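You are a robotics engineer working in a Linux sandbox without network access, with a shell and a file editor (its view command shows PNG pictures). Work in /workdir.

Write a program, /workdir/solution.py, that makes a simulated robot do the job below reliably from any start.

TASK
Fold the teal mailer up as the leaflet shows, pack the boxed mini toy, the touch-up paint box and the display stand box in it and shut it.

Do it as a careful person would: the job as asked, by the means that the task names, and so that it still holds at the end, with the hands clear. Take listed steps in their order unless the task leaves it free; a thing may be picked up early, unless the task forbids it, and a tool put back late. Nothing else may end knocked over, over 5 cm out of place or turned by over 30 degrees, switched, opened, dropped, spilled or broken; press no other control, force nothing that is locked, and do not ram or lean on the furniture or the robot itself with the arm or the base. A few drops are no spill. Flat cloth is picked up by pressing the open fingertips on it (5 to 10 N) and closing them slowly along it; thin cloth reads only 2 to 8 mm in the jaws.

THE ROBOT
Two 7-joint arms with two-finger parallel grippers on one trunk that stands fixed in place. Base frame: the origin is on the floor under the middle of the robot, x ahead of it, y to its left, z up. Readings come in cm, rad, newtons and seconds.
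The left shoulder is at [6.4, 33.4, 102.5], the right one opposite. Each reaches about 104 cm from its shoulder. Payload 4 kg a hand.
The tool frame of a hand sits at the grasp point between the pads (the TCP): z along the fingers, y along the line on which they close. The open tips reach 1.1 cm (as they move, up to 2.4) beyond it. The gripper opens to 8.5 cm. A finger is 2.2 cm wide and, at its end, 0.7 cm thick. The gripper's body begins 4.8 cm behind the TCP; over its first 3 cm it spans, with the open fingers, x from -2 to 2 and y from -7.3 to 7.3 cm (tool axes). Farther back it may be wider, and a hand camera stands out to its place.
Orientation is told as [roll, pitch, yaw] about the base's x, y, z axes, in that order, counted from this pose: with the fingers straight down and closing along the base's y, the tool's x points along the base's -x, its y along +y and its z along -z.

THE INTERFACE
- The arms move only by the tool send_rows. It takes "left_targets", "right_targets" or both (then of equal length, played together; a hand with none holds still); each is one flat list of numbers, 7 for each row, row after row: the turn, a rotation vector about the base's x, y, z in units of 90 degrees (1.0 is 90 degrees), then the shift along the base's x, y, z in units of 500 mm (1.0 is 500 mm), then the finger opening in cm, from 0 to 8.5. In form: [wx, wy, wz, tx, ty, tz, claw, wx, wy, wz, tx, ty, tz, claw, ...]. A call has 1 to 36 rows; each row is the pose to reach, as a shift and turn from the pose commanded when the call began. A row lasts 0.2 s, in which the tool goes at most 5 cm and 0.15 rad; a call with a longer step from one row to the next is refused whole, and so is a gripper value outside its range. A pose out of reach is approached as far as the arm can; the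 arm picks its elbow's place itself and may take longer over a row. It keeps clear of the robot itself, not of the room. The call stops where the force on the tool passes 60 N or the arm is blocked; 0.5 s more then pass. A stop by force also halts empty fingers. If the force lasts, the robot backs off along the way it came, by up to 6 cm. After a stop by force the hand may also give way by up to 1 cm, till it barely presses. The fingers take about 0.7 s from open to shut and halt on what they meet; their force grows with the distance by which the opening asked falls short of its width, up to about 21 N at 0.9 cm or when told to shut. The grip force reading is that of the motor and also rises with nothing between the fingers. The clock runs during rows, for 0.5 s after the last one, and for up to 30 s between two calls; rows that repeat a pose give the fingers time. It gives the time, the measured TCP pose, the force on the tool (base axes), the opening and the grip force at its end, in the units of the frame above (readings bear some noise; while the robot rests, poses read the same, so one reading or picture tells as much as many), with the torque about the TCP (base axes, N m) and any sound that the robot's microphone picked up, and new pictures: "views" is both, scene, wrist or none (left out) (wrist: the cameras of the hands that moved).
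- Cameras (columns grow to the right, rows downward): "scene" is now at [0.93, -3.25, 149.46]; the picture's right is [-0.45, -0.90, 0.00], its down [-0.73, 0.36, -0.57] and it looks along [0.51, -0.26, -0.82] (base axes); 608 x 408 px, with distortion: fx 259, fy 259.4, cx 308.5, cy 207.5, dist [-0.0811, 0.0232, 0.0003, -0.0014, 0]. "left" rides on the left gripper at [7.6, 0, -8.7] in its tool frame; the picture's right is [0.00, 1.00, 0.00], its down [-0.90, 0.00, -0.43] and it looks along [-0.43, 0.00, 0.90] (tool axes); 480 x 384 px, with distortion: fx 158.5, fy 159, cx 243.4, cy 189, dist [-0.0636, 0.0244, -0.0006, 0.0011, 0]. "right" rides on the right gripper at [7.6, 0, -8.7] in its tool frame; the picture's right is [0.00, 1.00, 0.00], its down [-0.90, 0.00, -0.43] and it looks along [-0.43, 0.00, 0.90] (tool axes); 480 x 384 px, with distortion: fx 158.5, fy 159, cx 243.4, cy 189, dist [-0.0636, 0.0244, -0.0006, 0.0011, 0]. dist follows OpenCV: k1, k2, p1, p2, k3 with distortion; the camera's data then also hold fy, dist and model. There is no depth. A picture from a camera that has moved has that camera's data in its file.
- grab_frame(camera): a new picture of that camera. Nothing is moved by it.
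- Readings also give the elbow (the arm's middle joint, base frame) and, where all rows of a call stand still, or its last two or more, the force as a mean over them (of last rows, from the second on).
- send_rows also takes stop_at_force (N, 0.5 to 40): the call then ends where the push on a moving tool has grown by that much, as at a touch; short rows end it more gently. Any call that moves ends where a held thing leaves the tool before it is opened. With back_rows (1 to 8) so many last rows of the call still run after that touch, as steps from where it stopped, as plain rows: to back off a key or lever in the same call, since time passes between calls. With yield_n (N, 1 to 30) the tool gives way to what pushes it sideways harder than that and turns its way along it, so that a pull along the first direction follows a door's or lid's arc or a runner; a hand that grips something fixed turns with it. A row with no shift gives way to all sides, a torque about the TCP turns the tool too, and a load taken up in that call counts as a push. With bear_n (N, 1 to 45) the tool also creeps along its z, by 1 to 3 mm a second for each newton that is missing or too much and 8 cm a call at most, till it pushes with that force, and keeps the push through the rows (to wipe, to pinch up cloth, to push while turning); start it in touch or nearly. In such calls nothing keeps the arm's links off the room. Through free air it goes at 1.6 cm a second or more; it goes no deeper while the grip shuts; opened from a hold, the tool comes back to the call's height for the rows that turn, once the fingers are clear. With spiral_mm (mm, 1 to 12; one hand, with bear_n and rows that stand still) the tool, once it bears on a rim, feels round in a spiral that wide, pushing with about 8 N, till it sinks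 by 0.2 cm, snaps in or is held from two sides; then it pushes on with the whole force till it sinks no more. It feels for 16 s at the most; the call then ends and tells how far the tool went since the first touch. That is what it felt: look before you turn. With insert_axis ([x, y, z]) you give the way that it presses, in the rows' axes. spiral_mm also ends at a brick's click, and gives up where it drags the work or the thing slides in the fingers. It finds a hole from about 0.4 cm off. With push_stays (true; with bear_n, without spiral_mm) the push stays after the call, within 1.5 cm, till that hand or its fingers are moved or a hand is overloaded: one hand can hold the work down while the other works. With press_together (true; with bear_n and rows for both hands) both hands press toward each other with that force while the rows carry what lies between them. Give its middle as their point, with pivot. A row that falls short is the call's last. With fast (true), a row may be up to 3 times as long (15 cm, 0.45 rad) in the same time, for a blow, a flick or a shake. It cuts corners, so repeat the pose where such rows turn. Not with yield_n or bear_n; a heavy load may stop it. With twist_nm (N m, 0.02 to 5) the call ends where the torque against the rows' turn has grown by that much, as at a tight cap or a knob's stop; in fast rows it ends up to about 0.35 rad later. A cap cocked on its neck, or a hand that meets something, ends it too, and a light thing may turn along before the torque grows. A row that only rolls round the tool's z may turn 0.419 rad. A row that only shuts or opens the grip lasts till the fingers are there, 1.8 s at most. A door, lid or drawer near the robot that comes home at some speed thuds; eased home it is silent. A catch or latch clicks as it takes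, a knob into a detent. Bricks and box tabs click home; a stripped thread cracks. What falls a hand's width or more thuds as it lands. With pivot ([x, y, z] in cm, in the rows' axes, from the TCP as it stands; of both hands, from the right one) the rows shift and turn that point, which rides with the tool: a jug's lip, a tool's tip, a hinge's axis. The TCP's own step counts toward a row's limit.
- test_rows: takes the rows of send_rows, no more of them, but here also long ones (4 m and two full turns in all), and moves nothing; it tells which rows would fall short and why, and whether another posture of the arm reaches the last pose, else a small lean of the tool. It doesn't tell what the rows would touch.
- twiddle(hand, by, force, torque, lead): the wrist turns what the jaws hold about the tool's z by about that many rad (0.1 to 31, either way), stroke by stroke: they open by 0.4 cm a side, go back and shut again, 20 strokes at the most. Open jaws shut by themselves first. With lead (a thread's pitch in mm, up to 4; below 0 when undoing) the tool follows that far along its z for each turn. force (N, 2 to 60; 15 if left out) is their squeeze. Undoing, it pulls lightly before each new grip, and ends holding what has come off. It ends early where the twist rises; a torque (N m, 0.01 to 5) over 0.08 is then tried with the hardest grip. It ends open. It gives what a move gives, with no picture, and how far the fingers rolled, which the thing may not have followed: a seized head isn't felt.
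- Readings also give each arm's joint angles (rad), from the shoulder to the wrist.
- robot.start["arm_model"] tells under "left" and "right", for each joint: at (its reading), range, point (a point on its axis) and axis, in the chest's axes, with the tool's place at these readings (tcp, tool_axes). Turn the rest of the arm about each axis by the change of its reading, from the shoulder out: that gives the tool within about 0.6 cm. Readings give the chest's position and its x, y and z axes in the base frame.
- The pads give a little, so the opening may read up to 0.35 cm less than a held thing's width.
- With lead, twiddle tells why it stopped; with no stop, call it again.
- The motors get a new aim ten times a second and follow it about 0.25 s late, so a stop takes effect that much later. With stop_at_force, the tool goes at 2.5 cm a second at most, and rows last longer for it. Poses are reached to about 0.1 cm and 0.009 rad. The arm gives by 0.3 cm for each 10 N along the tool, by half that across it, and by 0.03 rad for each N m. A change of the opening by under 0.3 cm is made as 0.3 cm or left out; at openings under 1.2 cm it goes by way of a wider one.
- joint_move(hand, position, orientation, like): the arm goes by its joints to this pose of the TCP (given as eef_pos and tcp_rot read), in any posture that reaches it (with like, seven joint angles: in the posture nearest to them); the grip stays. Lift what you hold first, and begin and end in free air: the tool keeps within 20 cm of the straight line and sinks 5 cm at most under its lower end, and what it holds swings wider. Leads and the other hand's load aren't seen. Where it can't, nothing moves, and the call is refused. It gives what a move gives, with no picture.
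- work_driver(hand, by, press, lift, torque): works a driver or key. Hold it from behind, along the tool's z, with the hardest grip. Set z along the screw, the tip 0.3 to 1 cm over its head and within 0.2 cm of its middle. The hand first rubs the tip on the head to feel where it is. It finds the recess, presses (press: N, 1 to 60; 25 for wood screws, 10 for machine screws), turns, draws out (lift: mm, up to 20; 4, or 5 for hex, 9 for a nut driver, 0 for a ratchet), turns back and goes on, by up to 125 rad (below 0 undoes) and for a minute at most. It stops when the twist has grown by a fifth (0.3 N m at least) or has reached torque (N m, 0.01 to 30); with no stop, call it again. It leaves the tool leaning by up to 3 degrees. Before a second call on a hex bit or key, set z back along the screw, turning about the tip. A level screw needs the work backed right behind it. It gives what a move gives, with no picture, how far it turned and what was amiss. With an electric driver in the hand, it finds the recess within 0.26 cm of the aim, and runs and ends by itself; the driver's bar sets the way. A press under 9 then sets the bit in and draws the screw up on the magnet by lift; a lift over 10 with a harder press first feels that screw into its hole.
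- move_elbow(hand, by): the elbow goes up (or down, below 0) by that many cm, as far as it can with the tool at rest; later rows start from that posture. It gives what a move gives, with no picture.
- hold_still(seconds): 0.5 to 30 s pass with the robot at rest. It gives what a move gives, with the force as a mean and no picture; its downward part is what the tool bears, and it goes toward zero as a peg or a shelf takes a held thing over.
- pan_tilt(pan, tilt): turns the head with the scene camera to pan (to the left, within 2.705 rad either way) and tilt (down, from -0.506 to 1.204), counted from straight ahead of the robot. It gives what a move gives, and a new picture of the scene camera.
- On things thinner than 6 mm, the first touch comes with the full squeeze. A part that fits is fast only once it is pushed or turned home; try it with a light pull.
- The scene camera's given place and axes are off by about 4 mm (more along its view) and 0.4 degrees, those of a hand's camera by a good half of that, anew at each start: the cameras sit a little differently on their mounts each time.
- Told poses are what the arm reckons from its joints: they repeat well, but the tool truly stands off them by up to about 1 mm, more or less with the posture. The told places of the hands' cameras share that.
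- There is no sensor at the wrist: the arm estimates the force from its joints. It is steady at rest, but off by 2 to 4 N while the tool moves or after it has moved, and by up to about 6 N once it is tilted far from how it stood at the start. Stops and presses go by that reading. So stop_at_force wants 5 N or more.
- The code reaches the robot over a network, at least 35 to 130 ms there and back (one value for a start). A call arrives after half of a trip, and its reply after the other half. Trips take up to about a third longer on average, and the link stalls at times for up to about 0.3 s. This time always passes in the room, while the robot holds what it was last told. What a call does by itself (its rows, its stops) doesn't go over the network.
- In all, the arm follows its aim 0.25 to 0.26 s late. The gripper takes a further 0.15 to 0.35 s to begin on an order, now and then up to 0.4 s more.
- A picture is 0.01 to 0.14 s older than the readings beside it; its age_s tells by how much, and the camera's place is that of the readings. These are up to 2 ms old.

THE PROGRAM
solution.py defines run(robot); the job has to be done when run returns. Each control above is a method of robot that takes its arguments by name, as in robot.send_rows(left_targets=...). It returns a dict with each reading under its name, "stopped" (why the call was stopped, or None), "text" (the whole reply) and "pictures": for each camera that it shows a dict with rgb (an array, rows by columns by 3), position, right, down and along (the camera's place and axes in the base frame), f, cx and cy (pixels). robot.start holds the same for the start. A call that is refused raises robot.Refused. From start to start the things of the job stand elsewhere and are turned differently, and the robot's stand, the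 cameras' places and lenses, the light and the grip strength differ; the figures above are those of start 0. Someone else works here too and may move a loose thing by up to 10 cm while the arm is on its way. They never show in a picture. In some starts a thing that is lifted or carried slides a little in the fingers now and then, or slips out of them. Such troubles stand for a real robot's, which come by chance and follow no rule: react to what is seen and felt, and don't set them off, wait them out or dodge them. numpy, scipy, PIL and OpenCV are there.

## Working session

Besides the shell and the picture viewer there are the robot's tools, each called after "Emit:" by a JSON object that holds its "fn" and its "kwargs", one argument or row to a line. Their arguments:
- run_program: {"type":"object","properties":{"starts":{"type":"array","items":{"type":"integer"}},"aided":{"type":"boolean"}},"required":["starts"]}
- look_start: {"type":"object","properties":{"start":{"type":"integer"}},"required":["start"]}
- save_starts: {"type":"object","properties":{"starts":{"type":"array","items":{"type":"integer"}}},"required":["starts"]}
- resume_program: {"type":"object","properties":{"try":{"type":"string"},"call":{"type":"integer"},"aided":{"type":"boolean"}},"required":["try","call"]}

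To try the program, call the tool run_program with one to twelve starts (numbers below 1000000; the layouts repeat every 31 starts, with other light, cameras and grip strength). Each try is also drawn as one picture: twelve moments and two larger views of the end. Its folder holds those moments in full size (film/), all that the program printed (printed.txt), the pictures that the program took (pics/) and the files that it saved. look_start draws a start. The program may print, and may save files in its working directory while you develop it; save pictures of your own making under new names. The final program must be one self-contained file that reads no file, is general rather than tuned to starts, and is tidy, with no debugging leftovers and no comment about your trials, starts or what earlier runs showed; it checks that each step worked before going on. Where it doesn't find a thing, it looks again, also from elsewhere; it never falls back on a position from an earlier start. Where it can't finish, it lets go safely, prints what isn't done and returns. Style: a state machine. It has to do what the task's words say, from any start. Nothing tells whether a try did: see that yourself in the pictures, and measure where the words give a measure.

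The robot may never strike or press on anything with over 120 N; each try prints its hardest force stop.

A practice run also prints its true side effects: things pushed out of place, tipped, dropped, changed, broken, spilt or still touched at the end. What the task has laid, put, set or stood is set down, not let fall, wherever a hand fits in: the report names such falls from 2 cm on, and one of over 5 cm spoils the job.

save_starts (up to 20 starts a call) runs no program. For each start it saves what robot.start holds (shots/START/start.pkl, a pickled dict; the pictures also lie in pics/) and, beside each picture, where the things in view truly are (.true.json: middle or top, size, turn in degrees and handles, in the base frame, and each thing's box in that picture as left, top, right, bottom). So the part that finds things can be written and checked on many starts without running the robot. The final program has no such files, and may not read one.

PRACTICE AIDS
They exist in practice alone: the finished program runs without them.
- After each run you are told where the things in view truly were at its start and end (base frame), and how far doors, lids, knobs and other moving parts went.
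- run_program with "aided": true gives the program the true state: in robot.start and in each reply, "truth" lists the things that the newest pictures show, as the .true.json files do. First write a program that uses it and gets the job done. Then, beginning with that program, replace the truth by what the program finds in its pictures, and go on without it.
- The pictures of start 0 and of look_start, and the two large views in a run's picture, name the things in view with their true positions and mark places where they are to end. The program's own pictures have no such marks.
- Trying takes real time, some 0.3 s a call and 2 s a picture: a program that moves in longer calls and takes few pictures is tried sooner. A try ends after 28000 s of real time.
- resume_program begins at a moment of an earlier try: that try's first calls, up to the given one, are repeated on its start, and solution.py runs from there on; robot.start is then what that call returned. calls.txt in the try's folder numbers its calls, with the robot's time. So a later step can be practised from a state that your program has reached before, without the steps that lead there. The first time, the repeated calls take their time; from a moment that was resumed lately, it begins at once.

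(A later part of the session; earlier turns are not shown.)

```bash
cd /workdir && ls && wc -l src/*.py
```

```text
armdata.py
build.sh
clr.py
des.py
dev.py
dev_tail.py
ed.py
exp.py
final.py
geo.py
jt.py
lay.py
lg.py
lib0.py
lib1.py
mall.sh
mk.sh
mock.py
mock2.py
mockjob.py
mv.py
ops.py
ops_v1.py
pics
res.py
runs
rv.py
sh.py
shots
smoke.py
solution.py
src
start0
t.py
t1.py
t2.py
tmp
v.png
vt.py
vt2.py
vt3.py
x1.py
x2.py
x3.py
x_grip.py
  302 src/a_geom.py
  367 src/b_vision.py
  232 src/c_moves.py
  180 src/d_plan.py
  178 src/e_hands.py
  626 src/f_job.py
 1885 total
```

```bash
cd /workdir && cat src/f_job.py
```

```text
# ---------------------------------------------------------------- the job

CREASE_RANGE = {'back': (0, 100), 'front': (0, 100), 'lid': (-20, 95), 'flap': (0, 120)}
SHUT_SIDE = ('outer', 'top', 'inner')
CARRY_HEIGHT = 3.2
PACKING_SIDE = {'display stand box': 1, 'touch-up paint box': -1, 'boxed mini toy': 0}


class Job:
    """A state machine. Each state first checks what was last seen: where its aim is met it names the
    next state, and otherwise it acts, looks again and stays."""

    TRIES = {'clear the way': 9, 'overhang': 6, 'ears': 8, 'side walls': 6, 'pack': 14, 'wings': 6}

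    def __init__(self, robot):
        self.robot, self.hands = robot, Hands(robot)
        self.states = {'survey': self.survey, 'clear the way': self.clear_the_way, 'overhang': self.overhang,
                       'back crease': self.back_crease, 'front wall': self.front_wall,
                       'work place': self.work_place, 'back wall': self.back_wall, 'ears': self.ears,
                       'side walls': self.side_walls, 'pack': self.pack, 'lid place': self.lid_place,
                       'wings': self.wings, 'flap': self.flap, 'shut': self.shut}
        self.state, self.tries = 'survey', Counter()
        self.frame = self.table = self.planner = self.carried = None
        self.mounts = {}
        self.angles, self.loose = {}, []
        self.items, self.packed, self.locked = {}, [], []

    def run(self):
        while self.state != 'done':
            self.tries[self.state] += 1
            if self.tries[self.state] > self.TRIES.get(self.state, 4) + 1:
                names = list(self.states)
                print('Not done:', ', '.join(names[names.index(self.state):]))
                return
            try:
                self.state = self.states[self.state]() or self.state
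            except (Trouble, self.robot.Refused) as trouble:
                print(f'{self.state}: {trouble}')
                self.recover()
        print('The mailer is folded, packed and shut.')

    def recover(self):
        for step in (self.put_down, self.let_go, self.look):
            try:
                step()
            except (Trouble, self.robot.Refused) as trouble:
                print(f'recovering: {trouble}')

    # ---- looking

    def view(self, camera='scene'):
        picture = self.robot.grab_frame(camera=camera)['pictures'][camera]
        return View(picture, self.hands.solids(), camera, self.mounts.get(camera, np.zeros(6)))

    def views(self):
        return [self.view(camera) for camera in CAMERAS]

    def card(self, frame=None, angles=None):
        return np.vstack([cover(o) for o in mailer_outlines(frame or self.frame, self.angles if angles is None else angles)])

    def item_points(self, but=None):
        tops = [item.frame.to_base(cover(item_corners(item.size)[[1, 3, 7, 5]]) - (0, 0, drop))
                for name, item in self.items.items() if name != but for drop in (0, 1)]
        return np.vstack(tops + [np.zeros((0, 3))])

    def scenery(self, but=None):
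        return np.vstack([self.card(), self.item_points(but)])

    def stand_by(self, sides=SIDES):
        for s in sorted(sides, key=lambda s: self.hands.sent[s].p[2]):
            goal = self.planner.look_pose(s, self.frame, self.card())
            if length(goal.p - self.hands.sent[s].p) > 2.5 or self.hands.sent[s].w:
                self.travel(s, goal)

    def look(self):
        """Brings both hands aside, and finds the mailer and the angles of its loose creases."""
        for _ in range(3):
            if self.angles.get('rocked'):
                self.settle()
            self.stand_by()
            views = self.views()
            if not self.measure(views):
                shifts = product(*[(0, -4, 4, -8, 8, -12, 12)] * 2, (0, -15, 15, -30, 30))
                self.frame = search_mailer(views[0], [self.frame.moved(*shift) for shift in shifts], self.angles,
                                           self.table.leaflet)
                self.measure(views)
            elif not self.angles.get('rocked'):
                return views
        raise Trouble('the mailer does not look as it should')

    def settle(self):
        """Presses the base of a blank that has rocked back onto its lid down again."""
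        pin = max((pin_base(s) for s in SIDES), key=lambda pin: min(
            3, self.planner.room(poses_of(pin), self.frame.origin, self.frame.yaw)[0]) - self.hands.sent[pin.side].p[2] / 50)
        self.approach(pin.side, raised(pin.pose, 5), False)
        self.go(pin.side, [pin.pose], 0.6)
        self.angles['rocked'] = 0
        self.lift(pin.side, 6)

    def measure(self, views):
        """Fits the mailer's place and its loose creases to the views; tells whether they agree with it."""
        matches = mailer_matches(views, self.frame, self.angles, self.table.leaflet, 9, 2)
        frame, angles = self.frame, dict(self.angles)

        def score(change):
            return sum(m.score(mailer_outlines(frame, {**angles, **change})) for m in matches)
        for _ in range(2):
            if 10 < angles.get('back', 0) < 55:
                angles['rocked'] = max((0, 1), key=lambda rocked: score({'rocked': rocked}))
            for crease in self.loose:
                low, high = CREASE_RANGE.get(crease, (-10, 100))
                expected = self.angles.get(crease, 0)
                angles[crease] = max([expected] + list(range(low, high + 1, 10)),
                                     key=lambda a: score({crease: a}) - min(30, abs(a - expected)))
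            frame, angles = fit_mailer(matches, frame, angles, self.loose)
        self.fit = matches[0].agreement(mailer_outlines(frame, angles))[0]
        if self.fit > 0.75:
            self.frame, self.angles = frame, angles
        return self.fit > 0.75

    def check_unmoved(self):
        matches = mailer_matches([self.view()], self.frame, self.angles, self.table.leaflet, 6, 2)
        frame = fit_mailer(matches, self.frame, self.angles)[0]
        fits = [matches[0].agreement(mailer_outlines(f, self.angles))[0] for f in (self.frame, frame)]
        if fits[0] < 0.66 or (frame.apart(self.frame) > 1.5 and fits[1] > fits[0] + 0.03):
            raise Trouble('the mailer has moved')

    def on_the_table(self, point):
        return self.table.inside(point) > -25 and self.table.gap(point) > 0 and not (self.locked and self.in_the_box(point))

    def in_the_box(self, points):
        return box_distance(self.frame.from_base(points)[..., :2], (-8.6, -6), (8.6, 6)) < 0

    def is_packed(self, name, views):
        """An item that was set in counts unless it shows only outside; one that was lost, if it shows only inside."""
        if name in self.items:
            return False
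        patches = [shrink(view.item_colour(name) & enclosed(view.teal()), 1) for view in views]
        inside = any(self.in_the_box(view.lift(patch, 2)).sum() > 12 for view, patch in zip(views, patches))
        outside = any(find_item(view, name, self.on_the_table) for view in views)
        return (inside or not outside) if name in self.packed else (inside and not outside)

    def find_items(self, views, needed=ITEMS):
        """Finds the items on the table; for those that are needed it looks from other places too."""
        sure = set(self.packed) | {name for name, item in self.items.items() if item.close_up}
        for swing in (0, 35, -35):
            for s in SIDES if swing else ():
                pose, spin = self.planner.look_pose(s, self.frame, self.card()), rz(swing * s)
                pose = Pose(self.frame.origin + spin @ (pose.p - self.frame.origin) + (0, 0, 8), spin @ pose.R, 0)
                if self.planner.hand_room(s, pose) > 0:
                    self.travel(s, pose)
            for name, view in product(ITEMS, self.views() if swing else views):
                found = name not in sure and find_item(view, name, self.on_the_table)
                if found and (found.in_sight > 0.85 or name not in self.items):
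                    self.items[name] = found
                    sure |= {name} if found.in_sight > 0.85 else set()
            if sure >= set(needed):
                return
        if any(name not in self.items for name in needed):
            raise Trouble('not in sight: ' + ', '.join(name for name in needed if name not in self.items))

    # ---- moving, in the mailer's frame

    def go(self, side, poses, step=1.3, frame=None, touch=None):
        return self.hands.move({side: [(frame or self.frame).place(pose) for pose in poses]}, step, touch)

    def travel(self, side, goal, but=None):
        """Takes a hand through free air to a goal; the other hand makes way first, if it is idle."""
        if self.idle(side) and self.hands.twisted(side) and length(goal.p - self.hands.sent[side].p) > 12:
            self.make_way(side, [self.hands.sent[-side]])
        detours = self.frame.to_base([(25 * side, -4, 0), (18 * side, -16, 0), (25 * side, 14, 0)])
        task = side, goal, self.scenery(but), self.table, detours, self.loaded(side)
        route = self.hands.plan(*task)
        if self.idle(-side) and min(self.hands.other_arm_gap(side, pose) for pose in route) < 5:
            self.make_way(-side, route)
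            route = self.hands.plan(*task)
        self.hands.move({side: route})

    def loaded(self, side):
        return bool(self.carried) and self.carried.side == side

    def idle(self, side):
        return self.hands.sent[side].p[2] > TABLE_Z + 12.5 and not self.loaded(side)

    def make_way(self, side, poses):
        """Takes a hand back, away from these poses of the other one, and untwists its arm there."""
        points = np.vstack([hand_points(pose).reshape(-1, 3)[::7] for pose in poses] + [self.card()])
        goal = self.planner.aside(side, points)
        if length(goal.p - self.hands.sent[side].p) > 1:
            try:
                self.hands.move({side: self.hands.plan(side, goal, self.scenery(), self.table)})
            except Trouble:
                if not self.idle(side):
                    raise
                self.hands.unwind(side, goal)
        if self.hands.twisted(side):
            self.hands.unwind(side, goal)

    def approach(self, side, pose, check=True):
        """Goes to a pose by the mailer, and makes sure on the way that the mailer is still there."""
        if check:
            self.travel(side, self.frame.place(raised(pose, max(3, 10 - pose.p[2]))))
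            self.check_unmoved()
        self.travel(side, self.frame.place(pose))

    def lift(self, side, height):
        pose = self.hands.sent[side]
        self.hands.move({side: [raised(pose, max(0, TABLE_Z + height - pose.p[2]))]})

    def let_go(self):
        """Opens the hands that are at work and draws them back along their fingers, then up."""
        for s in sorted(SIDES, key=lambda s: self.hands.force(s)[2]):
            if not self.idle(s):
                self.hands.grip(s, min(8.5, max(self.hands.sent[s].w, self.hands.read(s, 'gripper_width') + 2.5)))
                pose = self.hands.sent[s]
                self.hands.move({s: [pose._replace(p=pose.p - 6 * pose.R[:, 2])]}, 1.5)
                self.lift(s, 13)

    def pin(self, pin):
        """Presses the card down. An arm that presses slips away from its shoulder, so it aims back toward it."""
        touch = raised(pin.pose, 0.8)
        self.approach(pin.side, touch)
        home = (self.frame.from_base(self.hands.arms[pin.side].shoulder) - touch.p) * (1, 1, 0)
        pressed = touch._replace(p=touch.p + 0.2 * pin.depth * home / length(home) - (0, 0, 0.55 + pin.depth))
        self.go(pin.side, [pressed], 0.6)
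        if self.hands.force(pin.side)[2] < 8 * pin.depth - 3:
            raise Trouble('the finger bears on nothing')

    def stroke(self, stroke, expected, step=1.3):
        self.approach(stroke.side, stroke.out[0], False)
        self.go(stroke.side, stroke.out[1:], step)
        self.hands.wait(stroke.seconds)
        self.go(stroke.side, stroke.back, 2)
        self.angles.update(expected)

    def around_front_wall(self, side, lean):
        """Open fingers on either side of the front wall, as it leans."""
        return on_front_wall(side, 4.5, -6.25 - 5 * cos(self.angles['front']), lean)

    def hold_front_wall(self, side, lean=36):
        around, grip = self.around_front_wall(side, lean), on_front_wall(side, lean=lean)
        self.approach(side, raised(around, 4.5))
        self.go(side, [around, grip._replace(p=(around.p + grip.p) / 2, w=1.5), grip], 2)
        if not 0.15 < self.hands.grip(side, 0) < 0.8:
            raise Trouble('the front wall is not in the fingers')

    def release_front_wall(self, side, lean=36):
        around = self.around_front_wall(side, lean)
        self.go(side, [around] * 4 + [raised(around, 6)], 2)

    def carry_mailer(self, place):
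        """Slides the mailer to a place by its front wall."""
        way = way_between(self.frame, place)
        side, lean = max(product(SIDES, (0, 18, 36)), key=lambda how: min(
            [self.planner.hand_room(how[0], frame.place(on_front_wall(how[0], lean=how[1]))) for frame in way] + [6]) - how[1] / 50)
        grip = on_front_wall(side, lean=lean)
        self.make_way(-side, [frame.place(grip) for frame in way])
        self.hold_front_wall(side, lean)
        self.hands.move({side: [frame.place(raised(grip, 0.2)) for frame in way] + [place.place(grip)]}, 1.0)
        self.frame = place
        self.release_front_wall(side, lean)
        self.look()

    # ---- handling the items

    def close_look(self, name, side):
        """An item that lies under a hand, as that hand's camera or else the head sees it."""
        expected = self.items.pop(name).frame
        for camera in (HAND[side], 'scene'):
            view = self.view(camera)
            found = find_item(view, name, lambda point: length(point - expected.origin) < 16)
            if found and found.in_sight > 0.6:
                found = found if camera == 'scene' else fit_top(view, found)
                frame = Frame(found.frame.x, found.frame.y, expected.yaw + wrap(2 * (found.frame.yaw - expected.yaw)) / 2)
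                self.items[name] = found._replace(frame=frame, close_up=True)
                return self.items[name]
        raise Trouble(f'the {name} is gone')

    def pick(self, name, grasp):
        """Takes an item up, after a last look at it from close by."""
        item, side = self.items[name], grasp.side
        hover = grasp.pose._replace(p=grasp.pose.p - 4 * grasp.pose.R[:, 2] + (0, 0, 1.5))
        self.travel(side, item.frame.place(hover), but=name)
        seen = self.close_look(name, side)
        in_reach = self.planner.hand_room(side, seen.frame.place(grasp.pose)) > -0.3
        if seen.frame.apart(item.frame, 3) > 2.5 or seen.size != item.size or not in_reach:
            raise Trouble(f'the {name} is not where it seemed to be')
        self.items[name] = seen._replace(close_up=False)
        if self.go(side, [hover, grasp.pose], 1, seen.frame, touch=8):
< truncated lines 292-297 >
...ent[side], CARRY_HEIGHT)]}, 1)

    def check_load(self):
        if self.hands.read(self.carried.side, 'gripper_force') < 0.4:
            raise Trouble('the item has slipped in the fingers')

    def carry(self, goal):
        self.check_load()
        self.travel(self.carried.side, goal._replace(w=self.hands.sent[self.carried.side].w))
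        self.check_load()

    def put_down(self, floor=0.0, spare=2.0):
        """Lowers what is carried, straight down, till it stands, and lets go of it."""
        if self.carried:
            (side, held, width), pose = self.carried, self.hands.sent[self.carried.side]
            self.carried = None
            self.hands.move({side: [raised(pose, TABLE_Z + floor + held.p[2] - 0.1 - pose.p[2])]}, 0.6, touch=7)
            self.hands.grip(side, min(8.5, width + spare))
            self.hands.move({side: [raised(self.hands.sent[side], 3)]}, 1)

    def park(self, name, keep_out, mailer):
        """Sets an item down where it is out of the way and can be packed from."""
        item, others = self.items[name], [item for other, item in self.items.items() if other != name]
        later = np.vstack([self.card(mailer, WALLS_UP), self.item_points(name)])
        grasp, place = self.planner.parking(item, others, keep_out, mailer, self.scenery(name), later)
        if not grasp:
            return False
        self.pick(name, grasp)
        self.carry(place.place(raised(grasp.pose, CARRY_HEIGHT)))
        self.put_down()
        self.items[name] = item._replace(frame=place, close_up=False)
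        return True

    # ---- the states

    def survey(self):
        """Finds the blank, the table and the items, and tunes the cameras on the blank."""
        self.mounts = {}
        for pan in (None, 0, -0.7, 0.7):
            if pan is not None:
                self.hands.take_in(self.robot.pan_tilt(pan=pan, tilt=0.9))
            first = self.views()
            self.frame = find_blank(first[0])
            if self.frame:
                break
        else:
            raise Trouble('the mailer is not in sight')
        self.mounts, self.frame = tune_cameras(first, self.frame)
        self.table, before = Table(first[0], self.frame), self.frame
        self.planner = Planner(self.hands.arms, self.table)
        views = self.look()
        self.mounts, self.frame = tune_cameras(views + first if self.frame.apart(before) < 1 else views, self.frame)
        self.table = self.planner.table = Table(views[0], self.frame)
        self.find_items(views)
        return 'clear the way'

    def outlines_of_items(self):
        return {name: item.frame.to_base(cover(item_corners(item.size)[[0, 2, 6, 4]], 3)) for name, item in self.items.items()}

    def walls_place(self, start, cost):
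        def room(origins, yaw):
            return np.minimum(self.planner.wall_room(origins, yaw), np.maximum(self.planner.lid_room(origins, yaw), 0) + 2.5)
        return self.planner.work_place(start, room, [(c, cost) for c in self.outlines_of_items().values()])

    def clear_the_way(self):
        """While the blank is still flat, moves the items that would be run over or be hard to reach later."""
        if len(self.items) < len(ITEMS):
            self.find_items(self.look())
        outlines = self.outlines_of_items()
        edge = self.planner.edge_place(self.frame, outlines.values())[0]
        place = self.walls_place(edge, 1.2)

        def keep_out(points):
            return np.min([footprint_gap(way_between(self.frame, edge), FLAT_PARTS, points),
                           footprint_gap(way_between(edge, place), LOW_PARTS, points) - 1,
                           footprint_gap([place], WORK_PARTS, points)], axis=0)
        for name in sorted(self.items, key=lambda n: length(self.items[n].frame.origin)):
            later = np.vstack([self.card(place, WALLS_UP), self.item_points(name)])
            if keep_out(outlines[name]).min() < -0.3 or self.planner.packing_grasp(self.items[name], place, later)[0] < 0.3:
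                if self.tries[self.state] < self.TRIES[self.state] and self.park(name, keep_out, place):
                    self.find_items(self.look())
                    return None
        return 'overhang'

    def overhang(self):
        """Drags the blank till its front sticks out over the table's edge."""
        place, side = self.planner.edge_place(self.frame, self.outlines_of_items().values(),
                                              4 if self.tries[self.state] == 1 else 1)
        if self.planner.short_of_edge(self.frame, side) < 0.3 and place.apart(self.frame) < 3:
            return 'back crease'
        shift = place.origin - self.frame.origin
        shift *= 1.3 + 0.8 / length(shift)
        pin = max((pin_for_drag(s) for s in SIDES), key=lambda p: self.planner.room(
            poses_of(p), [self.frame.origin, place.origin], self.frame.yaw).min())
        self.stand_by([-pin.side])
        self.pin(pin)
        pose = self.hands.sent[pin.side]
        self.hands.move({pin.side: [pose._replace(p=pose.p + shift)]}, 0.8)
        self.frame = place
        self.lift(pin.side, 4)
        self.look()
        return None

    def front_side(self):
        return max(SIDES, key=lambda s: min(self.planner.room_for(front_work, s, self.frame.origin, self.frame.yaw)[0], 3)
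                   - 4 * max(0, self.planner.short_of_edge(self.frame, s)))

    def back_crease(self):
        """Breaks the back crease, so that the lid stands off the table and a finger can get under it."""
        self.loose, s = ['back'], self.front_side()
        if self.planner.short_of_edge(self.frame, s) > 1:
            return 'overhang'
        if self.angles.get('back', 0) > 17:
            return 'front wall'
        self.pin(pin_back_wall(-s))
        self.stroke(swing_stroke(s), {})
        self.lift(-s, 8)
        self.angles.update({'back': 30, 'rocked': 1})
        self.look()
        return None

    def front_wall(self):
        self.loose, s = ['front', 'back'], self.front_side()
        angle, tries = self.angles.get('front', 0), self.tries[self.state]
        if angle > (72 if tries < 3 else 64):
            return 'work place'
        if angle < 35 and self.planner.short_of_edge(self.frame, s) > 1:
            return 'overhang'
        self.pin(pin_base(-s))
        self.stroke(front_stroke(s, angle, min(160, 145 + 5 * tries)), {'front': 78}, 1.0)
        self.lift(-s, 9)
        self.look()
        return None

    def bring_in_reach(self, enough=0.5):
        """Unless the blank has enough room, turns it so that each hand can work on its own side."""
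        now = self.planner.wall_room(self.frame.origin, self.frame.yaw)[0]
        place = self.walls_place(self.frame, 6) if now < enough else self.frame
        better = self.planner.wall_room(place.origin, place.yaw)[0] > now + 1
        if better:
            self.carry_mailer(place)
        return better

    def work_place(self):
        return None if self.tries[self.state] < 4 and self.bring_in_reach(2) else 'back wall'

    def back_wall(self):
        self.loose, tries = ['back', 'front'], self.tries[self.state]
        if self.angles['back'] > (89.3 if tries < 4 else 80):
            return 'ears'
        self.bring_in_reach()
        s = self.planner.best_side(back_work, self.frame)
        self.pin(pin_side(-s))
        self.stroke(back_stroke(s, self.angles['back'], 168 + 3 * tries), {'back': 90}, 1.8)
        self.lift(-s, 5)
        self.look()
        return None

    def ears(self):
        for s in SIDES:
            walls = [wall for wall in ('back', 'front') if self.angles.get((wall + ' ear', s), 0) < 62]
            if walls:
                self.bring_in_reach()
                self.loose = [(wall + ' ear', s) for wall in walls] + ['back', 'front']
                self.pin(pin_side(-s))
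                for wall in walls:
                    self.stroke(ear_stroke(s, wall, self.angles[wall]), {(wall + ' ear', s): 85})
                self.lift(-s, 5)
                self.look()
                return None
        return 'side walls'

    def side_walls(self):
        """Rolls each side's strip up and over the ears, till its tabs click into the base."""
        if len(self.locked) == 2:
            return 'pack'
        s = -self.locked[0] if self.locked else -1
        self.bring_in_reach()
        if not self.locked and self.angles['back'] < 89:
            self.square_back_wall()
        self.stand_by()
        self.hold_front_wall(-s)
        self.roll(s)
        if self.hands.grip(s, 0) > 0.6:
            self.angles.update({(part, s): 90 for part in SHUT_SIDE})
            if self.lock(s):
                self.locked.append(s)
                self.angles.update({'front': 90, 'back': 89, ('front ear', s): 90, ('back ear', s): 90})
        else:
            self.hands.grip(s, 3)
        self.loose = [(part, s) for part in SHUT_SIDE if s not in self.locked] + ['back', 'front']
        self.lift(s, 10)
        self.release_front_wall(-s)
        self.look()
        return None

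    def square_back_wall(self):
        s = self.planner.best_side(back_work, self.frame)
        self.pin(pin_side(-s))
        self.stroke(nudge_stroke(s, self.angles['back']), {'back': 90})
        self.lift(-s, 5)

    def roll(self, s):
        """The hand on the front wall tips the blank, so that the other one gets under the strip and can roll it."""
        under, lifting, standing, rolling = side_wall_paths(s)
        angle, pivot = (9.5, 9.4) if self.locked else (7, 22.5)
        self.approach(s, under[0], False)
        self.go(-s, [tipped(-s, angle, pivot)], 0.5)
        self.go(s, under[1:])
        self.hands.move({-s: [self.frame.place(tipped(-s, a, pivot)) for a in (angle / 2, 0)],
                         s: [self.frame.place(pose) for pose in lifting]}, 1.0)
        self.go(s, standing, 1.5)
        self.go(s, rolling, 0.9)

    def lock(self, s):
        """Pinches the rolled wall and rocks it till its tabs have slid over their slots, then presses on
        its top; tells whether the tabs clicked."""
        clicks = self.hands.clicks
        for depth in (2.0, 2.4, 2.8):
            self.go(s, [on_side_wall(s, 0)])
            for rock in (8, 8, 10, 12, 14, 16):
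                if self.hands.read(s, 'gripper_width') > 1.15:
                    self.go(s, [on_side_wall(s, 0, share * rock) for share in (1, -1, -1, 0, 0)], 0.4)
            self.go(s, [on_side_wall(s, 0, rock) for rock in (16, 16, 0, 0)], 0.4)
            self.hands.grip(s, 3)
            self.go(s, [raised(on_side_wall(s, 3), 6.5), over_side_wall(s, 8)], 2)
            self.go(s, [over_side_wall(s, 6.9), over_side_wall(s, 6.9 - depth)], 0.5)
            self.hands.wait(4)
            self.go(s, [over_side_wall(s, 8)])
            if self.hands.clicks > clicks:
                return True
            self.go(s, [raised(on_side_wall(s, 5), 6.5), on_side_wall(s, 5)], 2)
        return False

    def pack(self):
        """Sets the two low boxes in and slides them to the sides, then sets the toy between them."""
        self.loose = ['lid']
        views = self.look()
        self.packed = [name for name in ITEMS if self.is_packed(name, views)]
        name = next((name for name in PACKING_SIDE if name not in self.packed), None)
        if not name:
            return 'lid place'
        self.find_items(views, [name])
        grasp = self.planner.packing_grasp(self.items[name], self.frame, self.scenery(name))[1]
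        if not grasp:
            if not self.park(name, lambda points: footprint_gap([self.frame], ((14, -8, 10),), points), self.frame):
                raise Trouble(f'there is no way to take the {name}')
            return None
        s, way, low = grasp.side, PACKING_SIDE[name], grasp.pose.p[2] + 2 * HALF_CARD
        self.pick(name, grasp)
        self.carry(self.frame.place(in_mailer(16 * s, low + 3, y=-1)))
        self.check_unmoved()
        width = self.hands.sent[s].w
        self.go(s, [in_mailer(x, low + z, width) for x, z in ((15 * s, 7.3), (2.1 * way, 7.3), (2.1 * way, 2.5))], 2)
        self.check_load()
        self.put_down(2 * HALF_CARD, 0.7 if way else 0.4)
        self.packed.append(name)
        if way:
            self.go(s, [in_mailer(-1.5 * way, low + 3, y=0.6)] * 4)
            if not self.go(s, [in_mailer(x * way, 1.0, y=0.6) for x in (-1.5, 1.9)], 0.5, touch=10):
                self.go(s, [in_mailer(1.2 * way, 1.0, y=0.6)])
        self.lift(s, 10)
        return None

    def lid_place(self):
        if self.planner.lid_room(self.frame.origin, self.frame.yaw)[0] > 1:
            return 'wings'
        place = self.planner.work_place(self.frame, self.planner.lid_room, [])
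        if place.apart(self.frame) < 2.5:
            return 'wings'
        self.carry_mailer(place)
        return None

    def wings(self):
        for s in SIDES:
            if self.angles.get(('wing', s), 0) < 72:
                self.loose = [('wing', s), 'lid']
                self.hold_front_wall(-s)
                self.stroke(wing_stroke(s), {('wing', s): 83})
                self.release_front_wall(-s)
                self.look()
                return None
        return 'flap'

    def flap(self):
        self.loose, s = ['flap', 'lid'], self.planner.best_side(flap_work, self.frame)
        if self.angles.get('flap', 0) > 38:
            return 'shut'
        self.hold_front_wall(-s)
        lid = self.angles.get('lid', 0) + self.angles['back'] - 90
        self.approach(s, flap_grip(s, lid, 0, 5, 8), False)
        self.go(s, [flap_grip(s, lid, 0, 5), flap_grip(s, 0, 0)], 2)
        if self.hands.grip(s, 0) < 0.15:
            raise Trouble('the flap is not in the fingers')
        self.go(s, flap_path(s))
        self.hands.wait(4)
        self.go(s, [flap_grip(s, -3, 75), flap_grip(s, 0, 57)])
        self.hands.grip(s, 4)
        self.go(s, [flap_grip(s, 0, 57, 4, 9)], 2)
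        self.angles['flap'] = 54
        self.stand_by([s])
        self.release_front_wall(-s)
        self.look()
        return None

    def shut(self):
        self.loose, s = ['lid', 'flap'], self.planner.best_side(tuck_work, self.frame)
        if self.angles.get('lid', 0) > 84 and self.angles['flap'] > 78:
            return 'done'
        self.approach(-s, on_side_top(-s, 8))
        self.go(-s, [on_side_top(-s, 5.9)], 0.5)
        lowering, entering, pressing = tuck_paths(s)
        self.approach(s, lowering[0], False)
        self.go(s, lowering[1:], 1.0)
        self.go(s, entering, 0.6)
        self.go(s, pressing[:1])
        self.go(s, pressing[1:], 0.5)
        self.hands.wait(5)
        self.angles.update({'lid': 90, 'flap': 90, ('wing', 1): 89, ('wing', -1): 89})
        self.lift(s, 14)
        self.lift(-s, 12)
        self.look()
        return None


WALLS_UP = {'front': 90, 'back': 89, **{(part, s): 90 for s in SIDES for part in ('front ear', 'back ear') + SHUT_SIDE}}


def run(robot):
    Job(robot).run()
```

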